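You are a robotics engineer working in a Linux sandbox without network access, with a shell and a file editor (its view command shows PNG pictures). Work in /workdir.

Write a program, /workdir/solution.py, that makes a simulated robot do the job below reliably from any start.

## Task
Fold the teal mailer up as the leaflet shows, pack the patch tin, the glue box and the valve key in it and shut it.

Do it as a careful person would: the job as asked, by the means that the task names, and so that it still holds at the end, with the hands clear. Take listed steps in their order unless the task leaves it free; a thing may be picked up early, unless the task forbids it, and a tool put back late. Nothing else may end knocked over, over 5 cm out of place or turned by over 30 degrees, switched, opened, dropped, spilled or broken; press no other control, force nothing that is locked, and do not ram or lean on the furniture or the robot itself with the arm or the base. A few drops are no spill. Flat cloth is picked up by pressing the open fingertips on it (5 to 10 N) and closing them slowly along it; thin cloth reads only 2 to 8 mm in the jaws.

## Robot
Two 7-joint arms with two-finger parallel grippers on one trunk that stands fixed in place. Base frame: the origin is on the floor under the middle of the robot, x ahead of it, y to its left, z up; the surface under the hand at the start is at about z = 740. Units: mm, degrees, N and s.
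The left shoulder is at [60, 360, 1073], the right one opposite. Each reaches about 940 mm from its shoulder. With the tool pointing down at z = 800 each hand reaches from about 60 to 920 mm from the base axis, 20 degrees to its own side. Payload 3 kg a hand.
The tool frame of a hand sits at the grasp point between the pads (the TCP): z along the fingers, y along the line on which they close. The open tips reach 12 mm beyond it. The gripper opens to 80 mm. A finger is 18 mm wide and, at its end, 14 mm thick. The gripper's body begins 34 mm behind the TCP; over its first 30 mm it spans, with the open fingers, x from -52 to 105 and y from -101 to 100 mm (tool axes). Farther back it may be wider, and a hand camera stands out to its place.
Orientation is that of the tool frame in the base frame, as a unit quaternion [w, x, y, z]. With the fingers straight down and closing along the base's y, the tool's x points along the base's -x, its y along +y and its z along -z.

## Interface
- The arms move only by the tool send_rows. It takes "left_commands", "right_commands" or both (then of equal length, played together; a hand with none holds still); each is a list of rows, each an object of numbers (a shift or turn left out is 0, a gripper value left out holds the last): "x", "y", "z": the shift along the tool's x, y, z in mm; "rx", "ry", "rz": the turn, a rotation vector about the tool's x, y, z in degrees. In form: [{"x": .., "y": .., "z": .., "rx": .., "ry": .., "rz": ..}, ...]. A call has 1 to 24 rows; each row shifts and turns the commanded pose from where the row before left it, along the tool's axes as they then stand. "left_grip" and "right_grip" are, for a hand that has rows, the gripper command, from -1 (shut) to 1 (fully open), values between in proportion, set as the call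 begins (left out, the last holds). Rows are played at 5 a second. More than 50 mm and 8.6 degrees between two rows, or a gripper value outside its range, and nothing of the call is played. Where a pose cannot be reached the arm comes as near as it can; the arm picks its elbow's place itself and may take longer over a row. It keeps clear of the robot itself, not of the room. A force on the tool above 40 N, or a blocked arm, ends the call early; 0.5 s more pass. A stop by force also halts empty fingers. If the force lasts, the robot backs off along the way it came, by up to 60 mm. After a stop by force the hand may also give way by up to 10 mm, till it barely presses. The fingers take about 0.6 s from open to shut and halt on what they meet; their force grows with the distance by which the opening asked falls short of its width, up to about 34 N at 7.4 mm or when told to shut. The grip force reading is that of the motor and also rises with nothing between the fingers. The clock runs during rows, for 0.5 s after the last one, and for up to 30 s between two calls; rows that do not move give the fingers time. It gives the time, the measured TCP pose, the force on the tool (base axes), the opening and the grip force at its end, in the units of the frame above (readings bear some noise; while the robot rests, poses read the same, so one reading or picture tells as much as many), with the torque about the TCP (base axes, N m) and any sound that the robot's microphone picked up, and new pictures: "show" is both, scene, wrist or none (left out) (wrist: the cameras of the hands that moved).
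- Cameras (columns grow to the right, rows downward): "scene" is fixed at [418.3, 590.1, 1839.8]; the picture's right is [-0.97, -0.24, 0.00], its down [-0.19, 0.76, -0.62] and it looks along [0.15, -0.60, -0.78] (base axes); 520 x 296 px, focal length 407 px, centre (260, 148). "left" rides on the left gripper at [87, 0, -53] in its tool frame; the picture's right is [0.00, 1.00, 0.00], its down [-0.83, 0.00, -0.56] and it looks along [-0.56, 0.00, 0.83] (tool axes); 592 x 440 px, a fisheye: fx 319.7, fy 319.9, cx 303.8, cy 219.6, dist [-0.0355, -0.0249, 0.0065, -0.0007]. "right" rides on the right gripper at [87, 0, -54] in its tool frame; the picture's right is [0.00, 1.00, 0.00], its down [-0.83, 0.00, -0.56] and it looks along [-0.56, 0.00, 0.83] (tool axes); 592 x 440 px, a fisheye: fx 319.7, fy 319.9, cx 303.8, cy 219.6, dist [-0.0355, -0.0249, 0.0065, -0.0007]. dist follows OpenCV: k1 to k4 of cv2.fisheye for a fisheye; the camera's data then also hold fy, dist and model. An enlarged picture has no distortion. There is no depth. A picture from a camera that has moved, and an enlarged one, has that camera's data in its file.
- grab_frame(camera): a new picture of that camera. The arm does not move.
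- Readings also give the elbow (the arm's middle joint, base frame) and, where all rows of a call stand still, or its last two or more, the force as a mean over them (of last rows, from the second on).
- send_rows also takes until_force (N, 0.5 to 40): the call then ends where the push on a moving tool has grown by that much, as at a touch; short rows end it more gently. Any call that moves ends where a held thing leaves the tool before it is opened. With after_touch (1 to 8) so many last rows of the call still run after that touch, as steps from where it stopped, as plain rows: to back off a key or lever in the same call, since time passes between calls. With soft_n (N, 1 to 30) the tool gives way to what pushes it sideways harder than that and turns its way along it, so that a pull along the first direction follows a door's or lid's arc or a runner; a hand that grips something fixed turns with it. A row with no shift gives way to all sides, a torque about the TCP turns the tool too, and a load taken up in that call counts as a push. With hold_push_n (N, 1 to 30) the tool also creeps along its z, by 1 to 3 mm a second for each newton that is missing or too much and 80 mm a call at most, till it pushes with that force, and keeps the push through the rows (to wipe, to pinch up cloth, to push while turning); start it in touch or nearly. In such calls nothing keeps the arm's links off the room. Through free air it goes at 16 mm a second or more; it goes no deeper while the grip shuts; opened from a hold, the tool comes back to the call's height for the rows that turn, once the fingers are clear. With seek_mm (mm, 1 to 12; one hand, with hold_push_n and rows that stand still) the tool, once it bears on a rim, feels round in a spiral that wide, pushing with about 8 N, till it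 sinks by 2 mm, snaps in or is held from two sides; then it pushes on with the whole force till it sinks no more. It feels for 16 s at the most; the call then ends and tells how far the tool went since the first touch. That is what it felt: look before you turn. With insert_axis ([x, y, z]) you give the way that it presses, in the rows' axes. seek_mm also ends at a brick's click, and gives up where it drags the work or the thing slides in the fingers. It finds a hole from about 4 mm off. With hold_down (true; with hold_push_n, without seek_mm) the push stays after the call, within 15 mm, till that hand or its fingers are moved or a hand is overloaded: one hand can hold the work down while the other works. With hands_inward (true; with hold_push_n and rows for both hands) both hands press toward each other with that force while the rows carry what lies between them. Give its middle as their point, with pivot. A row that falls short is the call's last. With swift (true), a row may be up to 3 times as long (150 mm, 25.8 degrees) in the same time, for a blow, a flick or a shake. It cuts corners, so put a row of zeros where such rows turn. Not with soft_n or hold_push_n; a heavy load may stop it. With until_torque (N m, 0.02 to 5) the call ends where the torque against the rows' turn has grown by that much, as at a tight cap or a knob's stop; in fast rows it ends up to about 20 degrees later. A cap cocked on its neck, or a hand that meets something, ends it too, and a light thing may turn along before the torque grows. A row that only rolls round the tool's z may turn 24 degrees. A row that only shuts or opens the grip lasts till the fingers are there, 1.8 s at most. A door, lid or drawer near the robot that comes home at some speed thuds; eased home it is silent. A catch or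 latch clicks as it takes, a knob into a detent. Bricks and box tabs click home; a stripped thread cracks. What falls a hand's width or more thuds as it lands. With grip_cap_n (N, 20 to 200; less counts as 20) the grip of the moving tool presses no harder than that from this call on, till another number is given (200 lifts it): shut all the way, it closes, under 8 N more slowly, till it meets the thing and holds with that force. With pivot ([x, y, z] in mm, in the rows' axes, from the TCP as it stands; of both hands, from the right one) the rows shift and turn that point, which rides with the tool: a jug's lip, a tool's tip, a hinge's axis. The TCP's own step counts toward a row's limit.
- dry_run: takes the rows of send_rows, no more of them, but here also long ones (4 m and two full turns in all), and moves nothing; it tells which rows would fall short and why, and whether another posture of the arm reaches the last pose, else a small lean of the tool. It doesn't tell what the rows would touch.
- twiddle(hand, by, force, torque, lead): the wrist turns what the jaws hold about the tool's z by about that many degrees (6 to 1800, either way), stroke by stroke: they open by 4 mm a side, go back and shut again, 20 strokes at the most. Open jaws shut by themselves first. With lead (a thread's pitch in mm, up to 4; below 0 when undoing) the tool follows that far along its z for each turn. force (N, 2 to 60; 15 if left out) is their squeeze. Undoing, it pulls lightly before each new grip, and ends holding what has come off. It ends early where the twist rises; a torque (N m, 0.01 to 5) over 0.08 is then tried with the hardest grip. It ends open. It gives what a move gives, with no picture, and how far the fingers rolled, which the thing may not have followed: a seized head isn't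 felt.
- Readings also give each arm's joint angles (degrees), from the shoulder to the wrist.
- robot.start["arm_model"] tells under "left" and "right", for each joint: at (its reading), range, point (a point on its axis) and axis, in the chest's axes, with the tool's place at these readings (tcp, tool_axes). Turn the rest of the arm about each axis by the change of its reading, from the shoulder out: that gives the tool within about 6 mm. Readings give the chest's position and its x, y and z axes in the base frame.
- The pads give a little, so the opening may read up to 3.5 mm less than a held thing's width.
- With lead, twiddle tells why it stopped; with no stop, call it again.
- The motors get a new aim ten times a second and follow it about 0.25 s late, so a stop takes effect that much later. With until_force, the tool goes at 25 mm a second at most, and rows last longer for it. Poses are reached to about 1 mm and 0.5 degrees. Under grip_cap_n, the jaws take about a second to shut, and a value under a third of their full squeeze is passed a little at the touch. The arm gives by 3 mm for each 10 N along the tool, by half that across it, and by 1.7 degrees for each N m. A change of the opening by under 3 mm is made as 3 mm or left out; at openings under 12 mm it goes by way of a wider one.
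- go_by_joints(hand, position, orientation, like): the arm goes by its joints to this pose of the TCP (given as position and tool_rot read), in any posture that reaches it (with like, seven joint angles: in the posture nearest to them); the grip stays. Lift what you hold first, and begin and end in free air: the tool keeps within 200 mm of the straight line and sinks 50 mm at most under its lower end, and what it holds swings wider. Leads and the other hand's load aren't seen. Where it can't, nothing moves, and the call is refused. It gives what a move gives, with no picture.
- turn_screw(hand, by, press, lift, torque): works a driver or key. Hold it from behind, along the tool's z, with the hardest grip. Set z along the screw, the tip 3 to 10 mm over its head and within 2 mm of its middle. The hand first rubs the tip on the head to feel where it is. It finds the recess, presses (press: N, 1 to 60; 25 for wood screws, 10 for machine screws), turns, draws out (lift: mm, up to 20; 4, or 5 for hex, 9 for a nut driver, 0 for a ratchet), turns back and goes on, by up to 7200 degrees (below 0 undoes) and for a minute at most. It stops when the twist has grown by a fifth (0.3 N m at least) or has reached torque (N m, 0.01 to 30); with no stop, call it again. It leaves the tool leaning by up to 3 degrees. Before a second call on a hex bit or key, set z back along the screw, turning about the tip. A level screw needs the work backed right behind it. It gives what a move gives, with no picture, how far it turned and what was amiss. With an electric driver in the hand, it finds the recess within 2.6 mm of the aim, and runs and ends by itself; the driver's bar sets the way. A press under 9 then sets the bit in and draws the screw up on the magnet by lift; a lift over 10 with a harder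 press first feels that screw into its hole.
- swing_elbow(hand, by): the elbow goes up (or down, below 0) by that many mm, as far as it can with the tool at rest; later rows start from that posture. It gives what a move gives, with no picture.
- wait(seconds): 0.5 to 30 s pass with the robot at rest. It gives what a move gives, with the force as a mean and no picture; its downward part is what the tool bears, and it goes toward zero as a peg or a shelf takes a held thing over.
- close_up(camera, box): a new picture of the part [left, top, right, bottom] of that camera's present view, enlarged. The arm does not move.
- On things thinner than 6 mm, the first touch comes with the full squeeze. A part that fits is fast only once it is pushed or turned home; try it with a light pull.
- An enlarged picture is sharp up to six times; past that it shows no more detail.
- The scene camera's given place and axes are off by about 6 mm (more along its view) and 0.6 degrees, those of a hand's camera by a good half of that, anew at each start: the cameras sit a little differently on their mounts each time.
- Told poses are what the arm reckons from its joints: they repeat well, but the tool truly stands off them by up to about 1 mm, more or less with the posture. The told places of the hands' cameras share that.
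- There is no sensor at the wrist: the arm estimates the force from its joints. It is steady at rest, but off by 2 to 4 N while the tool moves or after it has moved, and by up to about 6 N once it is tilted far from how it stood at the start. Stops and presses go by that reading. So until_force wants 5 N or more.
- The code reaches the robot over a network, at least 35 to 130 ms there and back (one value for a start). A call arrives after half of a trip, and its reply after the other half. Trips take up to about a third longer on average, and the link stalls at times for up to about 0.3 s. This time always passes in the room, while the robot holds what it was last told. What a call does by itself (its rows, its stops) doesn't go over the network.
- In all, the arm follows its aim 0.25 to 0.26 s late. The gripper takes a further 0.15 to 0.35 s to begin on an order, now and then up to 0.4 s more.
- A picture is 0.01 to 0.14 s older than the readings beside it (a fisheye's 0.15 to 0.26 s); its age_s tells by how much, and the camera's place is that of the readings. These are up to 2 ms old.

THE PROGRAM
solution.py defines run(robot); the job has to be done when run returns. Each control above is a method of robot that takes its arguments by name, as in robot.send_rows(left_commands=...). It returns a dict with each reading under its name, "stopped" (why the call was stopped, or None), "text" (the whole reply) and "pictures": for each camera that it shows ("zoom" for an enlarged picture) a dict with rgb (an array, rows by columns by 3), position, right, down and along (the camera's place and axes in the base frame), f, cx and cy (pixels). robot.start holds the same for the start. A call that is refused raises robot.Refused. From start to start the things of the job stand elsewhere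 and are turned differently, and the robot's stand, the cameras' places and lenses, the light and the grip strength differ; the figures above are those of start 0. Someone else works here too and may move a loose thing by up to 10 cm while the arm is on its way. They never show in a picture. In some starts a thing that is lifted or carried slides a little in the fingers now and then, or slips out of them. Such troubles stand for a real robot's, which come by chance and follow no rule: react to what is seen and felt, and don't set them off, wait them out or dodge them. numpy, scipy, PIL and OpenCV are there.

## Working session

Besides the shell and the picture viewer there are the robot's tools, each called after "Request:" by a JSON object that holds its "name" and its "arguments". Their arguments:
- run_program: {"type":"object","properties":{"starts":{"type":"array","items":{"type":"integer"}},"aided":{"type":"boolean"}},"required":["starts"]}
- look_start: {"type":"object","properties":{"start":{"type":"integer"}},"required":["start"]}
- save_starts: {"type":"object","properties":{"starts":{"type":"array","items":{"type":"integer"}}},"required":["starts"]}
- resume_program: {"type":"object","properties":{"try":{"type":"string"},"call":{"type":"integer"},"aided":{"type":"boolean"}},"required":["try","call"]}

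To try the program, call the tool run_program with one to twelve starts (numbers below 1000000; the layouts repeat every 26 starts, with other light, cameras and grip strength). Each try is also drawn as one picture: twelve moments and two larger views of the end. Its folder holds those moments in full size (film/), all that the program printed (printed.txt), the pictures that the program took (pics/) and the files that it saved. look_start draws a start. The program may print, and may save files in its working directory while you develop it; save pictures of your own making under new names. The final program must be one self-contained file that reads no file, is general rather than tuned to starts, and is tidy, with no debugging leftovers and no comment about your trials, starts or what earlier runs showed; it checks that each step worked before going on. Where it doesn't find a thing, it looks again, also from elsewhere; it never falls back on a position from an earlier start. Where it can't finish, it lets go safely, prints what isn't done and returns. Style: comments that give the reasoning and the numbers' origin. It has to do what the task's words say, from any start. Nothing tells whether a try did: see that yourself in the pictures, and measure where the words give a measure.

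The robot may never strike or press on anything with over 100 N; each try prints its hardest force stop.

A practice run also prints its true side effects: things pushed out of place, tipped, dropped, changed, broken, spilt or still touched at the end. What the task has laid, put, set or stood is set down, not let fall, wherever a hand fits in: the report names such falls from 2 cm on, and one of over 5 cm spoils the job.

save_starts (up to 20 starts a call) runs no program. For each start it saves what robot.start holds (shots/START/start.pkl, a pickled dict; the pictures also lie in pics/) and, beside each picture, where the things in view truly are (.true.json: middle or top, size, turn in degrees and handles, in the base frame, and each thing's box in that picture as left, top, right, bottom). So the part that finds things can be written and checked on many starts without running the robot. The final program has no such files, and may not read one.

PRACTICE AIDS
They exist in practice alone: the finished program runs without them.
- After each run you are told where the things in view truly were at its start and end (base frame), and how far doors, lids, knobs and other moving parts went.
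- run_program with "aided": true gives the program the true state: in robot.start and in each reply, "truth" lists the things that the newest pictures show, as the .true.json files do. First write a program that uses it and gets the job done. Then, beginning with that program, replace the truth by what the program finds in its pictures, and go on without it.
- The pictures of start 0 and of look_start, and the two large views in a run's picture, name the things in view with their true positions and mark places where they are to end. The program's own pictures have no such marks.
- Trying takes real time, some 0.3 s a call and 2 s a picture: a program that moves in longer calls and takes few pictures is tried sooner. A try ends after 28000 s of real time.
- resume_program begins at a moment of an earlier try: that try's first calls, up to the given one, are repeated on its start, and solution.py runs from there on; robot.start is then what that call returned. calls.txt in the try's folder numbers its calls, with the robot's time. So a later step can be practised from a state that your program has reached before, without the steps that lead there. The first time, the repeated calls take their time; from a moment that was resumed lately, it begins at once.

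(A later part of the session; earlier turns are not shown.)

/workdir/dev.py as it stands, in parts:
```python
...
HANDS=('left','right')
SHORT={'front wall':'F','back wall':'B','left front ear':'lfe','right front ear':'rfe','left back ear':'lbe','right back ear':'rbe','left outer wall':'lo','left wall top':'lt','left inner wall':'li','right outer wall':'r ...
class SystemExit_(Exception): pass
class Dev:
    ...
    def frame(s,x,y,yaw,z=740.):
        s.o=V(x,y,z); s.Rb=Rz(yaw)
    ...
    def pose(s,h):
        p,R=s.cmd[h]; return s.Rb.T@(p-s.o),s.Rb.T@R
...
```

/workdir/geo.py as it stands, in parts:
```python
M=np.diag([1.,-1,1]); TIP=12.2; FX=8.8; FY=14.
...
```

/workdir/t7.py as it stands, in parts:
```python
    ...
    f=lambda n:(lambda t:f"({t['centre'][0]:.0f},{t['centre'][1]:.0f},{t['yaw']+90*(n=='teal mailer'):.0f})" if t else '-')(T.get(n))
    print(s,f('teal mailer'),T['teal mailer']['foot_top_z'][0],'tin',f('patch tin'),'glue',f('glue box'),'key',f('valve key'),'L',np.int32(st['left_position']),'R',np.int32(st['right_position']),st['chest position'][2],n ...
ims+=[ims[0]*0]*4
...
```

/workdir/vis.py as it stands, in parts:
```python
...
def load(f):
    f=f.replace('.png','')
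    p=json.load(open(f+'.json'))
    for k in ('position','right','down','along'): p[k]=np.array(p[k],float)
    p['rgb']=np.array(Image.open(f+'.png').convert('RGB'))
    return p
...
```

View /workdir/pics/m.png

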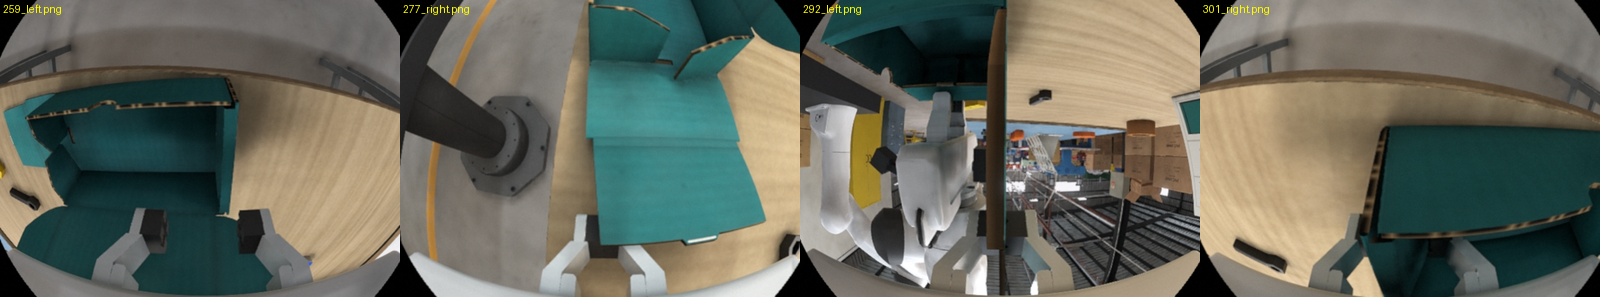

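```bash
mkdir -p /workdir/src; cd /workdir/src; cat > a_base.py <<'E'
"""Folds the teal mailer, packs the patch tin, the glue box and the valve key in it and shuts it.

The mailer is modelled as 17 stiff panels on hinges. Between the steps both hand cameras look at it
and the model is fitted to their pictures. The fit tells whether the last step worked, and it gives
the frame in which the next step is laid out.

Mailer frame: the origin lies on the table under the middle of the floor panel; u points to the lid,
v to the left, z up. Millimetres, degrees, newtons and seconds throughout. A pose is a pair
(position, rotation matrix) of a hand's TCP.
"""
import re

import cv2
import numpy as np
from scipy.optimize import least_squares
from scipy.spatial.transform import Rotation

HANDS = ('left', 'right')
TABLE = 740.0  # height of the table top in the base frame


class Trouble(Exception):
    """A step did not go as planned."""


# ---------------------------------------------------------------------------------------------
# Geometry
# ---------------------------------------------------------------------------------------------

def vec(*parts):
    return np.array(parts, float)


X, Y, Z = np.eye(3)


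def sind(angle):
    return np.sin(np.radians(angle))


def cosd(angle):
    return np.cos(np.radians(angle))


def wrap(angle, period=360):
    return (angle + period / 2) % period - period / 2


def turn(axis, angle):
    """The rotation matrix for a turn about a unit axis (Rodrigues' formula)."""
    x, y, z = axis
    skew = np.array([[0, -z, y], [z, 0, -x], [-y, x, 0]], float)
    return np.eye(3) + sind(angle) * skew + (1 - cosd(angle)) * skew @ skew


def span(start, end, step):
    """Even steps from start to end, both included, none longer than step."""
    return np.linspace(start, end, int(np.ceil(abs(end - start) / step)) + 1)


def shifted(pose, *shift):
    return pose[0] + vec(*shift), pose[1]


def swung(pose, centre, rotation):
    return centre + rotation @ (pose[0] - centre), rotation @ pose[1]


def backed_off(pose, distance):
    """The pose that lies so far back along the fingers."""
    return pose[0] - distance * pose[1][:, 2], pose[1]


E
cat > b_card.py <<'E'
# ---------------------------------------------------------------------------------------------
# The mailer
# ---------------------------------------------------------------------------------------------

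# The die-cut as it lies flat, in (u, v), measured on enlarged pictures from above. Each panel has
# its parent, a point of its hinge, the hinge's axis (a positive angle folds it up) and its outline.
# The floor's "hinge" is the back crease: a half-folded blank may rest on its lid, front in the air.
CARD = 3.0  # thickness
WALL_U = 51.5  # the front and back creases lie at -u and +u
WALL_V = 88.0  # the side creases
LID_CREASE, TUCK_CREASE, TUCK_END = 109.0, 209.0, 259.0
EAR_CREASE, WING_CREASE, ROLL_CREASE, FLAP_END = 85.0, 77.0, 153.0, 207.5
EAR = [(54.5, 85), (54.5, 128), (58.5, 131.5), (91, 131.5), (104.5, 107.5), (106, 85)]
WING = [(112, 77), (114.5, 88), (122, 100), (133, 111), (146, 120), (154, 124), (184, 124),
        (201, 77)]
PANELS = {
    'floor': (None, (51.5, 0), Y, [(-51.5, -88), (51.5, -88), (51.5, 88), (-51.5, 88)]),
    'front wall': ('floor', (-51.5, 0), Y,
                   [(-51.5, -85.5), (-51.5, 85.5), (-108.5, 85.5), (-108.5, 12), (-100, 8.5),
                    (-96.5, 0), (-100, -8.5), (-108.5, -12), (-108.5, -85.5)]),
    'back wall': ('floor', (51.5, 0), -Y, [(51.5, -85.5), (109, -85.5), (109, 85.5), (51.5, 85.5)]),
    'lid': ('back wall', (109, 0), -Y, [(109, -77), (209, -77), (209, 77), (109, 77)]),
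    'tuck': ('lid', (209, 0), -Y,
             [(209, -71.5), (239, -71.5), (253, -65.5), (259, -51.5), (259, 51.5), (253, 65.5),
              (239, 71.5), (209, 71.5)]),
}
SIDE_PANELS = {  # those of the left side; the right side is their mirror image
    'front ear': ('front wall', 85, [(-u, v) for u, v in EAR]),
    'back ear': ('back wall', 85, EAR),
    'wing': ('lid', 77, WING),
    'outer wall': ('floor', 88, [(-52.5, 88), (52.5, 88), (52.5, 146), (-52.5, 146)]),
    'wall top': ('outer wall', 146, [(-48.5, 146), (48.5, 146), (48.5, 153), (-48.5, 153)]),
    'inner wall': ('wall top', 153, [(-48.3, 153), (48.3, 153), (45.3, 207.5), (-45.3, 207.5)]),
}
PANELS.update({
    f'{side} {name}': (f'{side} {parent}' if parent in SIDE_PANELS else parent, (0, sign * crease),
                       sign * X, [(u, sign * v) for u, v in outline])
    for side, sign in zip(HANDS, (1, -1))
    for name, (parent, crease, outline) in SIDE_PANELS.items()})


def placements(angles):
    """For each panel the (rotation, shift) from the flat blank to the mailer frame."""
    placed = {None: (np.eye(3), np.zeros(3))}
    for name, (parent, hinge, axis, _) in PANELS.items():
        outer, origin = placed[parent]
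        fold, hinge = turn(axis, angles.get(name, 0)), vec(*hinge, CARD / 2)
        placed[name] = outer @ fold, outer @ (hinge - fold @ hinge) + origin
    del placed[None]
    return placed


def panel_point(name, angles, u, v, z=CARD / 2):
    """Where a point of the flat blank is with these folds, and its panel's axes there.

    z = 0 is the outer face, and the third axis points from the outer face to the inner one."""
    axes, origin = placements(angles)[name]
    return axes @ vec(u, v, z) + origin, axes


def world_placements(mailer):
    """As placements, to the base frame; mailer holds 'x', 'y', 'yaw' and the hinges' angles."""
    yaw, origin = turn(Z, mailer['yaw']), vec(mailer['x'], mailer['y'], TABLE)
    return {name: (yaw @ axes, yaw @ shift + origin)
            for name, (axes, shift) in placements(mailer).items()}


def hangs_on(name, hinge):
    """Whether the panel moves when that hinge does."""
    return name is not None and (name == hinge or hangs_on(PANELS[name][0], hinge))


class Outline:
    """One panel's outline as sample points, and as a raster to look up what lies inside it."""
    SPACING = 4.0  # between samples: about three pixels, so that their noise is independent

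    def __init__(self, name):
        corners = np.array(PANELS[name][3], float)
        self.low = corners.min(0) - 1
        self.raster = np.zeros(np.int32(4 * (corners.max(0) + 1 - self.low))[::-1], np.uint8)
        cv2.fillPoly(self.raster, [np.int32(np.round(4 * (corners - self.low)))], 1)
        points, tangents, ring = [], [], []
        for a, b in zip(corners, np.roll(corners, -1, 0)):
            length = np.linalg.norm(b - a)
            count = max(1, int(length / self.SPACING))
            points += [a + (b - a) * (i + 0.5) / count for i in range(count)]
            tangents += [(b - a) / length] * count
            ring += [a + (b - a) * t for t in span(0, 1, 30 / length)[:-1]]  # a fisheye bends lines
        self.points, self.tangents = np.array(points), np.array(tangents)
        self.ring = np.c_[ring, np.full(len(ring), CARD / 2)]
        self.normals = self.tangents[:, ::-1] * (1, -1)
        self.normals[self.holds(self.points + 0.8 * self.normals)] *= -1

    def holds(self, points):
        col, row = np.round(4 * (points - self.low)).T
        within = (col >= 0) & (row >= 0) & (col < self.raster.shape[1]) & (row < self.raster.shape[0])
        result = np.zeros(len(points), bool)
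        result[within] = self.raster[np.int32(row[within]), np.int32(col[within])]
        return result

    def cut(self, others):
        """Which samples lie on a cut edge, which is brown, rather than on a crease."""
        return ~np.any([other.holds(self.points + 0.6 * self.normals) for other in others], axis=0)


OUTLINES = {name: Outline(name) for name in PANELS}
CUT_EDGES = {name: OUTLINES[name].cut([OUTLINES[other] for other in PANELS
                                       if PANELS[other][0] == name or PANELS[name][0] == other])
             for name in PANELS}


def cast(placed, eye, rays):
    """The distance at which each ray meets the mailer (inf if it doesn't), and if on a teal face."""
    depth, on_face = np.full(len(rays), np.inf), np.zeros(len(rays), bool)
    for name, (axes, origin) in placed.items():
        start, along = (eye - origin) @ axes, rays @ axes
        near = CARD if start[2] > CARD / 2 else 0.0
        # A ray that misses the near face and meets the middle or the far one went in by a cut edge.
        for level in (near, CARD / 2, CARD - near):
            reach = (level - start[2]) / np.where(abs(along[:, 2]) < 1e-6, 1e-6, along[:, 2])
            hit = (reach > 0) & (reach < depth)
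            hit &= OUTLINES[name].holds(start[:2] + reach[:, None] * along[:, :2])
            depth[hit], on_face[hit] = reach[hit], level == near
    return depth, on_face


E
cat > c_see.py <<'E'
# ---------------------------------------------------------------------------------------------
# Pictures
# ---------------------------------------------------------------------------------------------

class View:
    """A picture with its camera.

    The colours are divided by those of the table's wood, which takes out the light and the camera's
    cast. The card then has red / green = 0.38 and blue / green = 1.3, grey things 0.87 and 1.3."""

    def __init__(self, camera, picture, mount, wood):
        self.camera, self.picture, self.mount = camera, picture, mount
        self.colour = np.float32(picture['rgb'] / wood)
        red, green, blue = np.moveaxis(cv2.GaussianBlur(self.colour, (0, 0), 0.8), -1, 0)
        self.lit = green > 0.08  # below that, the grain drowns the hue
        self.teal = self.lit & (red < 0.58 * green) & (blue < 1.65 * green)
        self.wood = (green > 0.3) & (abs(red / (green + 1e-3) - 1) < 0.09) \
            & (abs(blue / (green + 1e-3) - 1) < 0.15)
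        self.place()

    def place(self):
        """Corrects the told place and axes by the mount: a shift and a turn in the camera's axes."""
        told = np.array([self.picture[key] for key in ('right', 'down', 'along')], float).T
        self.eye = self.picture['position'] + told @ self.mount[:3]
        self.axes = told @ Rotation.from_rotvec(self.mount[3:], degrees=True).as_matrix()

    def radius(self, angle):
        """How far from the picture's centre a ray at this angle lands, in focal lengths."""
        if self.picture.get('model') != 'fisheye':
            return np.tan(np.minimum(angle, 1.4))
        angle = np.minimum(angle, 1.5)
        return angle * np.polyval([*self.picture['dist'][::-1], 1], angle ** 2)

    def lens(self):
        focal = self.picture['f']
        return vec(focal, self.picture.get('fy', focal)), vec(self.picture['cx'], self.picture['cy'])

    def project(self, points):
        local = (np.asarray(points, float) - self.eye) @ self.axes
        off_axis = np.maximum(np.linalg.norm(local[..., :2], axis=-1), 1e-9)
        scale = self.radius(np.arctan2(off_axis, local[..., 2])) / off_axis
        focal, centre = self.lens()
        return centre + focal * scale[..., None] * local[..., :2]

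    def rays(self, pixels):
        focal, centre = self.lens()
        flat = (pixels - centre) / focal
        radius = np.maximum(np.linalg.norm(flat, axis=1), 1e-9)
        table = np.linspace(0, 1.3, 500)
        angle = np.interp(radius, self.radius(table), table)
        return np.c_[flat * (np.sin(angle) / radius)[:, None], np.cos(angle)] @ self.axes.T

    def shows(self, pixels):
        """Whether these pixels lie in the picture, clear of a fisheye's dark rim and of the hand."""
        height, width = self.lit.shape
        col, row = np.moveaxis(pixels, -1, 0)
        inside = (col > 3) & (row > 3) & (col < width - 4) & (row < height - 4)
        if self.camera == 'scene':
            return inside
        focal, centre = self.lens()
        return inside & (np.linalg.norm((pixels - centre) / focal, axis=-1) < 0.88) \
            & (row < centre[1] + 0.5 * focal[1])

    def sample(self, image, pixels):
        pixels = np.float32(pixels)
        return cv2.remap(np.float32(image), pixels[..., 0], pixels[..., 1], cv2.INTER_LINEAR)


def wood_colour(picture):
    """The table fills most of a picture taken from above it, and it is redder than the rest."""
    pixels = picture['rgb'].reshape(-1, 3).astype(float)
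    red, green, blue = pixels.T
    woody = (red > 1.2 * blue) & (red < 1.9 * blue) & (red > green) & (green > blue) & (red > 50)
    if woody.mean() < 0.02:
        raise Trouble('the table is not in the picture')
    return np.median(pixels[woody], axis=0)


# ---------------------------------------------------------------------------------------------
# Fitting the mailer to pictures
# ---------------------------------------------------------------------------------------------

def overlap(views, weights, mailer):
    """How much teal, less other colours, the model's silhouette covers, in pixels."""
    rings = [OUTLINES[name].ring @ axes.T + origin
             for name, (axes, origin) in world_placements(mailer).items()]
    ends = np.cumsum([len(ring) for ring in rings])[:-1]
    total = 0.0
    for view, weight in zip(views, weights):
        mask = np.zeros(weight.shape, np.uint8)
        for ring in np.split(np.int32(view.project(np.vstack(rings)) * 8), ends):
            cv2.fillPoly(mask, [ring], 1, shift=3)
        total += cv2.mean(weight, mask)[0] * cv2.countNonZero(mask)
    return total


def rough_fit(views, mailer, doubts):
    """Searches each doubtful value, within its doubt, for the best silhouette; coarse to fine."""
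    # Wood is surely not mailer. Grey may be the floor, but also a hand in front of the card.
    weights = [np.float32(view.teal - 0.7 * view.wood - 0.3 * (view.lit & ~view.teal))
               for view in views]
    best = dict(mailer)

    def merit(trial):
        # A slight pull to the expected values decides where the silhouette doesn't.
        return overlap(views, weights, trial) - sum(
            60 * abs(trial[key] - mailer[key]) / doubt for key, doubt in doubts.items())

    for share in (1, 1, 0.5, 0.25, 0.12):
        for key, doubt in doubts.items():
            trials = [{**best, key: best[key] + share * doubt * k} for k in np.linspace(-1, 1, 9)]
            best = max(trials, key=merit)
    return best


def visible_edges(view, placed):
    """The model's edge points that this view should show.

    Gives their panels, their places, the outward normals in the picture and whether each is a thin
    brown line on teal rather than the end of the teal."""
    rows = []
    for index, (name, (axes, origin)) in enumerate(placed.items()):
        outline = OUTLINES[name]
        near = CARD if (view.eye - origin) @ axes[:, 2] > CARD / 2 else 0.0
        count = len(outline.points)
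        rows.append(np.c_[np.full(count, index), CUT_EDGES[name],
                          np.c_[outline.points, np.full(count, near)] @ axes.T + origin,
                          np.c_[outline.points, np.full(count, CARD / 2)] @ axes.T + origin,
                          outline.tangents @ axes[:, :2].T, outline.normals @ axes[:, :2].T])
    rows = np.vstack(rows)
    rows = rows[view.shows(view.project(rows[:, 2:5]))]
    panel, cut = np.int32(rows[:, 0]), rows[:, 1] > 0
    rim, middle, tangent, outward = np.split(rows[:, 2:], 4, axis=1)
    pixels = view.project(rim)
    along = view.project(rim + tangent) - pixels
    normal = along[:, ::-1] * (1, -1) / (np.linalg.norm(along, axis=1)[:, None] + 1e-9)
    normal *= np.sign(np.sum(normal * (view.project(rim + outward) - pixels), axis=1))[:, None]
    width = 2 * np.sum(normal * (view.project(middle) - pixels), axis=1)  # of the cut edge, pixels

    def meets(offset):
        return cast(placed, view.eye, view.rays(pixels + np.reshape(offset, (-1, 1)) * normal))

    in_front = meets(0)[0] > np.linalg.norm(rim - view.eye, axis=1) - 4
    teal_within = in_front & meets(-0.7)[1] & meets(-2.5)[1]
    close_depth, close_teal = meets(1.5)
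    far_teal = meets(np.maximum(width, 0) + 2.5)[1]
    step = teal_within & ~close_teal & ~far_teal & (cut | np.isinf(close_depth))
    line = in_front & meets(-2.5)[1] & far_teal & cut & (width > 1.2)
    keep = step | line
    return panel[keep], np.where(line[:, None], middle, rim)[keep], normal[keep], line[keep]


def edge_offsets(view, pixels, normal, line, reach):
    """How far along its normal each edge really lies, in pixels; NaN where none is found."""
    offsets = np.arange(-reach - 4, reach + 4.1, 0.5)
    across = pixels[:, None] + offsets[None, :, None] * normal[:, None]
    along = 1.2 * normal[:, None, ::-1] * (1, -1)
    profile = sum(view.sample(view.colour, across + k * along) for k in (-1, 0, 1)) / 3
    # Green less red is nought on wood, in its shade and on the cut edges alike, so the teal ends
    # where that falls fastest, whatever lies behind.
    chroma, green = profile[..., 1] - profile[..., 0], profile[..., 1] + 0.02

    def at(values, shift):
        return values[:, 8 + shift:values.shape[1] - 8 + shift]

    hue = chroma / green
    fall = (at(chroma, -2) - at(chroma, 2)) / at(green, -4)
    is_step = (at(hue, -5) > 0.4) & (at(hue, 5) < 0.33) & (at(green, -5) > 0.08)
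    dip = (at(hue, -6) + at(hue, 6)) / 2 - (at(hue, -1) + at(hue, 0) + at(hue, 1)) / 3
    is_line = (np.minimum(at(hue, -6), at(hue, 6)) > 0.38) & (dip > 0.15)
    strength = np.where(line[:, None], dip, at(chroma, -2) - at(chroma, 2))
    found = np.where(line[:, None], is_line, is_step & (fall > 0.1))
    before, here, after = strength[:, :-2], strength[:, 1:-1], strength[:, 2:]
    peak = found[:, 1:-1] & (here >= before) & (here > after)
    place = offsets[9:-9] + 0.25 * (before - after) / np.minimum(before - 2 * here + after, -1e-9)
    nearest = np.argmin(np.where(peak, abs(place), np.inf), axis=1)
    index = np.arange(len(pixels)), nearest
    return np.where(peak[index], place[index], np.nan)


def edge_equations(view, mailer, keys, reach):
    """The edges' offsets, and how they move with the mailer's keys and with the camera's mount."""
    placed = world_placements(mailer)
    panel, points, normal, line = visible_edges(view, placed)
    if not len(points):
        return np.zeros(0), np.zeros((0, len(keys))), np.zeros((0, 6))
    pixels = view.project(points)
    slope = np.stack([np.sum(normal * (view.project(points + axis) - pixels), axis=1)
                      for axis in (X, Y, Z)], axis=1)  # pixels for each mm that a point moves

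    def by_turn(axis, centre):
        return np.radians(np.sum(slope * np.cross(axis, points - centre), axis=1))

    columns = {'x': slope[:, 0], 'y': slope[:, 1],
               'yaw': by_turn(Z, vec(mailer['x'], mailer['y'], 0))}
    for name, (axes, origin) in placed.items():
        _, hinge, axis, _ = PANELS[name]
        moved = np.array([hangs_on(other, name) for other in PANELS])[panel]
        columns[name] = moved * by_turn(axes @ axis, axes @ vec(*hinge, CARD / 2) + origin)
    by_mount = -np.c_[slope @ view.axes, np.array([by_turn(a, view.eye) for a in view.axes.T]).T]
    return (edge_offsets(view, pixels, normal, line, reach),
            np.array([columns[key] for key in keys]).T, by_mount)


def fine_fit(views, mailer, expected, doubts, calibrate=False):
    """Draws the model's edges onto those of the pictures, by robust Gauss-Newton steps.

    The doubts are standard deviations about the expected values. With calibrate, the cameras'
    mounts are fitted too. Gives the mailer and the share of its edges found within 1.5 pixels."""
    mailer, keys = dict(mailer), list(doubts)
    mounts = {view.camera: view.mount for view in views} if calibrate else {}
    # The told place of a hand's camera is off by about 3.5 mm and 0.35 degrees.
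    spread = np.r_[[doubts[key] for key in keys], ([3.5] * 3 + [0.35] * 3) * len(mounts)]
    for reach in (12, 12, 8, 6, 4, 3, 3):
        offsets, slopes = [], []
        for view in views:
            offset, by_key, by_mount = edge_equations(view, mailer, keys, reach)
            offsets.append(offset)
            slopes.append(np.hstack([by_key] + [by_mount * (camera == view.camera)
                                                for camera in mounts]))
        offsets, slopes = np.concatenate(offsets), np.vstack(slopes)
        count, found = len(offsets), ~np.isnan(offsets)
        offsets, slopes = offsets[found], slopes[found]
        pull = np.concatenate([[expected[key] - mailer[key] for key in keys]]
                              + [-mount for mount in mounts.values()])
        change = np.zeros(len(spread))
        for _ in range(4):
            # Neighbouring samples share the model's errors, so each counts as good to 1.5 pixels.
            weight = 1 / (1 + ((offsets - slopes @ change) / (0.3 * reach)) ** 2) / 1.5 ** 2
            change = np.linalg.solve((slopes.T * weight) @ slopes + np.diag(spread ** -2.0),
                                     (slopes.T * weight) @ offsets + pull / spread ** 2)
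        for key, step in zip(keys, change):
            mailer[key] += step
        for mount, step in zip(mounts.values(), change[len(keys):].reshape(-1, 6)):
            mount += step
        for view in views:
            view.place()
    return mailer, np.sum(abs(offsets - slopes @ change) < 1.5) / max(count, 1)


# ---------------------------------------------------------------------------------------------
# Maps of the table
# ---------------------------------------------------------------------------------------------

class Plan:
    """A grid of level points, onto which the pictures are laid as if seen from straight above."""

    def __init__(self, xs, ys, cell):
        self.cell = cell
        self.points = np.stack(np.meshgrid(np.arange(*xs, cell), np.arange(*ys, cell),
                                           indexing='ij'), axis=-1)

    def lay(self, view, image, height):
        """The image on the grid, at this height over the table, and where the view shows it."""
        level = np.full((*self.points.shape[:2], 1), TABLE + height)
        pixels = view.project(np.concatenate([self.points, level], axis=-1))
        shown = view.shows(pixels)
        return view.sample(image, pixels) * shown, shown

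    def votes(self, views, images, height):
        """The mean of the images over the views that show each point; nought where none does."""
        laid = [self.lay(view, image, height) for view, image in zip(views, images)]
        return np.float32(sum(image for image, _ in laid)
                          / np.maximum(sum(shown * 1.0 for _, shown in laid), 1))

    def stencil(self, polygons, yaw, half):
        """The polygons, turned by yaw, on a patch of the grid that reaches half to each side."""
        cells = int(np.ceil(half / self.cell))
        patch = np.zeros((2 * cells + 1,) * 2, np.uint8)
        for polygon in polygons:
            corners = np.array(polygon, float) @ turn(Z, yaw)[:2, :2].T / self.cell + cells
            cv2.fillPoly(patch, [np.int32(np.round(corners[:, ::-1] * 16))], 1, shift=4)
        return patch

    def match(self, evidence, polygons, yaws, rim):
        """Where the shape fits best: (score, x, y, yaw); it scores 1 with nothing in a rim round it."""
        half = max(np.linalg.norm(polygon, axis=1).max() for polygon in polygons) + rim
        reach = 2 * int(round(rim / self.cell)) + 1
        best = (-np.inf, 0, 0, 0)
        for yaw in yaws:
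            shape = self.stencil(polygons, yaw, half)
            border = cv2.dilate(shape, cv2.getStructuringElement(cv2.MORPH_ELLIPSE, (reach, reach)))
            border -= shape
            kernel = np.float32(shape / shape.sum() - border / border.sum())
            scores = cv2.filter2D(evidence, -1, kernel, borderType=cv2.BORDER_CONSTANT)
            peak = np.unravel_index(np.argmax(scores), scores.shape)
            best = max(best, (float(scores[peak]), *self.points[peak], yaw))
        return best


def find_blank(views):
    """The flat blank's pose, to about 5 mm, or None."""
    plan = Plan((200, 1100), (-700, 700), 5)
    teal = plan.votes(views, [view.teal for view in views], CARD)
    score, x, y, yaw = plan.match(teal, [panel[3] for panel in PANELS.values()],
                                  range(-180, 180, 3), 20)
    return {'x': x, 'y': y, 'yaw': yaw, **dict.fromkeys(PANELS, 0.0)} if score > 0.35 else None


E
cd ..; cat > lib.py <<'E'
import glob,json,pickle,time
for f in ('a_base','b_card','c_see'): exec(compile(open(f'/workdir/src/{f}.py').read(),f,'exec'))
from PIL import Image
np.set_printoptions(precision=2,suppress=True,linewidth=200)
def overlay(view,mailer,scale=2,crop=True):
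    placed=world_placements(mailer); panel,pts,nrm,line=visible_edges(view,placed); px=view.project(pts); off=edge_offsets(view,px,nrm,line,4)
    im=cv2.resize(view.picture['rgb'],None,fx=scale,fy=scale,interpolation=cv2.INTER_CUBIC); im=np.uint8(255*(im/255.)**.7)
    for p,o,l in zip(px,off,line):
        c=(255,0,0) if not abs(o)<1.5 else (255,255,0) if l else (255,255,255)
        cv2.circle(im,tuple(np.int32(((p+.5)*scale-.5)*8)),8,c,-1,cv2.LINE_AA,3)
    if crop and len(px):
        lo=np.maximum(np.int32(px.min(0)-20)*scale,0); hi=np.int32(px.max(0)+20)*scale; im=im[lo[1]:hi[1],lo[0]:hi[0]]
    return im
def sheet(ims,cols,fn='/workdir/pics/m.png'):
    H=max(i.shape[0] for i in ims); W=max(i.shape[1] for i in ims); M=np.zeros((H*((len(ims)+cols-1)//cols),W*cols,3),np.uint8)
    for k,i in enumerate(ims): M[k//cols*H:k//cols*H+i.shape[0],k%cols*W:k%cols*W+i.shape[1]]=i
    Image.fromarray(M).save(fn)
E
cat > t10.py <<'E'
from lib import *
ims=[]
for s in range(26):
    T={}
    for c in ['scene','left','right']:
        for t in json.load(open(f'shots/{s}/pics/000_{c}.true.json'))['things']: T[t['name']]=t
    st=pickle.load(open(f'shots/{s}/start.pkl','rb')); t0=time.time()
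    vs=[View(c,st['pictures'][c],np.zeros(6),wood_colour(st['pictures'][c])) for c in HANDS]
    m=find_blank(vs); t1=time.time()
    if m is None: print(s,None); continue
    m2,q=fine_fit(vs,m,m,dict(x=20,y=20,yaw=10),True); t=T['teal mailer']; tr=vec(*t['centre'][:2],t['yaw']+90)
    print(s,vec(m['x'],m['y'],m['yaw'])-tr,vec(m2['x'],m2['y'],m2['yaw'])-tr,'%.2f'%q,vs[0].mount,vs[1].mount,'%.1f %.1f'%(t1-t0,time.time()-t1))
    if s in (3,12): ims+=[overlay(v,m2) for v in vs]
sheet(ims,2)
E
python t10.py
```

```text
0 [-6. -5.  1.] [-5.1  -2.33 -0.01] 0.92 [-2.16 -0.02  4.8   0.37  0.09 -0.34] [ 2.06 -2.74 -0.75  0.06 -0.02  0.05] 0.4 0.3
1 [10.  1. -2.] [ 2.92 -1.17  0.16] 0.97 [-3.   -3.16  9.04 -0.04  0.19  0.16] [ 3.03 -1.54 -1.73 -0.05  0.21 -0.16] 0.3 0.2
2 [-1. -2.  0.] [ 0.03 -2.32  0.42] 0.93 [-2.33  0.07 -0.26  0.03  0.12 -0.07] [ 2.34 -1.16  1.79 -0.04  0.04  0.15] 0.3 0.3
3 [-3. -1.  0.] [-1.83 -1.82  0.31] 0.91 [-1.98 -0.78  1.78  0.06 -0.24 -0.02] [ 2.   -1.89  2.13 -0.22  0.14 -0.12] 0.3 0.3
4 [-1.  5.  0.] [-3.14 -0.44 -0.43] 0.91 [-1.82  0.41  1.41 -0.17  0.06 -0.12] [ 2.   -4.13  4.17  0.06 -0.18 -0.09] 0.3 0.3
5 [-4. -3.  1.] [-2.22 -2.24  0.52] 0.90 [-2.44  0.17  7.22 -0.25  0.22 -0.25] [ 2.39 -2.71 -3.64 -0.3   0.15  0.04] 0.3 0.3
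6 [-1. -4.  1.] [-3.91 -0.62  0.62] 0.97 [-3.91 -1.88  8.11 -0.08  0.12  0.09] [ 3.81 -2.61 -1.35  0.22  0.22 -0.19] 0.3 0.3
7 [ 0. -6.  1.] [ 0.31 -2.27 -0.22] 0.98 [-2.09  2.84 -1.5  -0.22  0.07  0.15] [ 1.99 -2.01  0.31  0.08  0.15 -0.14] 0.3 0.3
8 [-4. -3. -1.] [-2.14 -0.42 -0.49] 0.97 [-1.01 -1.3  -0.82  0.07  0.17  0.15] [ 0.93 -0.08  2.74 -0.17 -0.02  0.06] 0.3 0.3
9 [3. 2. 1.] [-1.02  0.12  0.46] 0.83 [-2.19 -1.29  2.73 -0.17 -0.19  0.14] [ 2.27 -1.98  2.33  0.39  0.04 -0.28] 0.3 0.3
10 [ 1.  3. -1.] [-3.1  -0.2   0.33] 0.94 [-0.54 -3.71  1.28 -0.02 -0.02  0.31] [ 0.68 -2.98  8.79 -0.   -0.31 -0.22] 0.3 0.2
11 [-3. -2. -1.] [-4.63  0.47 -0.  ] 0.97 [ 1.13 -1.53  7.09  0.03  0.15  0.12] [-1.22 -2.92 -0.47 -0.    0.1  -0.21] 0.3 0.3
12 [-3.  2. -1.] [-3.71  0.43  0.  ] 0.87 [-0.79 -0.69 -4.09 -0.28 -0.32  0.49] [ 0.79  0.11  4.99 -0.28  0.17 -0.39] 0.3 0.3
13 [-1.  0. -1.] [-3.52  0.21 -0.23] 0.86 [ 1.02  0.46  1.89 -0.14  0.19  0.25] [-1.02 -2.17  0.76  0.09  0.01 -0.21] 0.3 0.3
14 [ 0. -4. -1.] [-4.39 -1.88 -0.11] 0.97 [-3.21 -3.91  2.28  0.06  0.14  0.21] [ 3.12 -1.48  5.95  0.29  0.18  0.04] 0.3 0.3
15 [4. 0. 0.] [ 2.32 -0.95 -0.53] 0.96 [-1.26  0.71  1.6   0.17  0.18 -0.09] [ 1.28 -1.91  0.25  0.1  -0.23 -0.13] 0.3 0.3
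16 [-2. -5.  1.] [-8.21  0.38 -0.2 ] 0.92 [-0.92 -4.16  9.67  0.17  0.23 -0.01] [ 0.72 -4.11  2.95  0.26  0.14  0.04] 0.3 0.3
17 [-3.  3. -1.] [-3.95 -0.09 -0.19] 0.87 [-0.93 -2.56  6.75 -0.25  0.23  0.12] [ 1.01 -3.67  2.41 -0.29 -0.21 -0.27] 0.3 0.3
18 [-2.  8. -1.] [-2.3  -0.09  0.01] 0.89 [-3.93 -3.91 -2.37 -0.01 -0.11  0.03] [ 4.22 -2.99 12.6   0.1  -0.2   0.01] 0.3 0.3
19 [ 5. -6.  1.] [ 2.54 -2.49  0.51] 0.96 [ 0.99 -2.07  4.02  0.09  0.17 -0.01] [-1.1  -2.14  2.33  0.28 -0.08  0.01] 0.3 0.3
20 [-1. -8.  1.] [-2.58 -1.92 -0.32] 0.88 [-0.77 -1.25  6.92  0.39  0.31 -0.17] [ 0.55 -3.5   0.18 -0.11 -0.3  -0.09] 0.3 0.3
21 [-4.  1.  0.] [-1.89  2.18  0.38] 0.86 [-1.22 -0.52  3.84  0.11  0.21 -0.09] [ 1.17 -1.92 -0.36  0.03  0.19  0.15] 0.3 0.3
22 [ 3.  4. -1.] [ 3.32 -0.26 -0.12] 0.96 [-0.04  0.06 -1.51 -0.31 -0.17  0.01] [ 0.17  0.42  0.79 -0.02 -0.28 -0.23] 0.3 0.2
23 [-1. -4.  0.] [ 2.46 -2.74 -0.24] 0.96 [-1.48  1.49 -3.63 -0.17 -0.02  0.12] [ 1.44  2.66 -2.63 -0.05  0.19  0.09] 0.3 0.3
24 [-1.  3.  1.] [-5.71  0.53  0.34] 0.97 [-0.69 -5.02  4.74  0.12 -0.3  -0.12] [ 0.82 -2.64  6.82  0.02 -0.11 -0.02] 0.3 0.3
25 [ 3. -1. -1.] [-1.46 -1.56 -0.11] 0.97 [-1.26 -1.5   3.31  0.03  0.01  0.18] [ 1.29 -3.31  4.05  0.27 -0.09 -0.28] 0.3 0.3
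```

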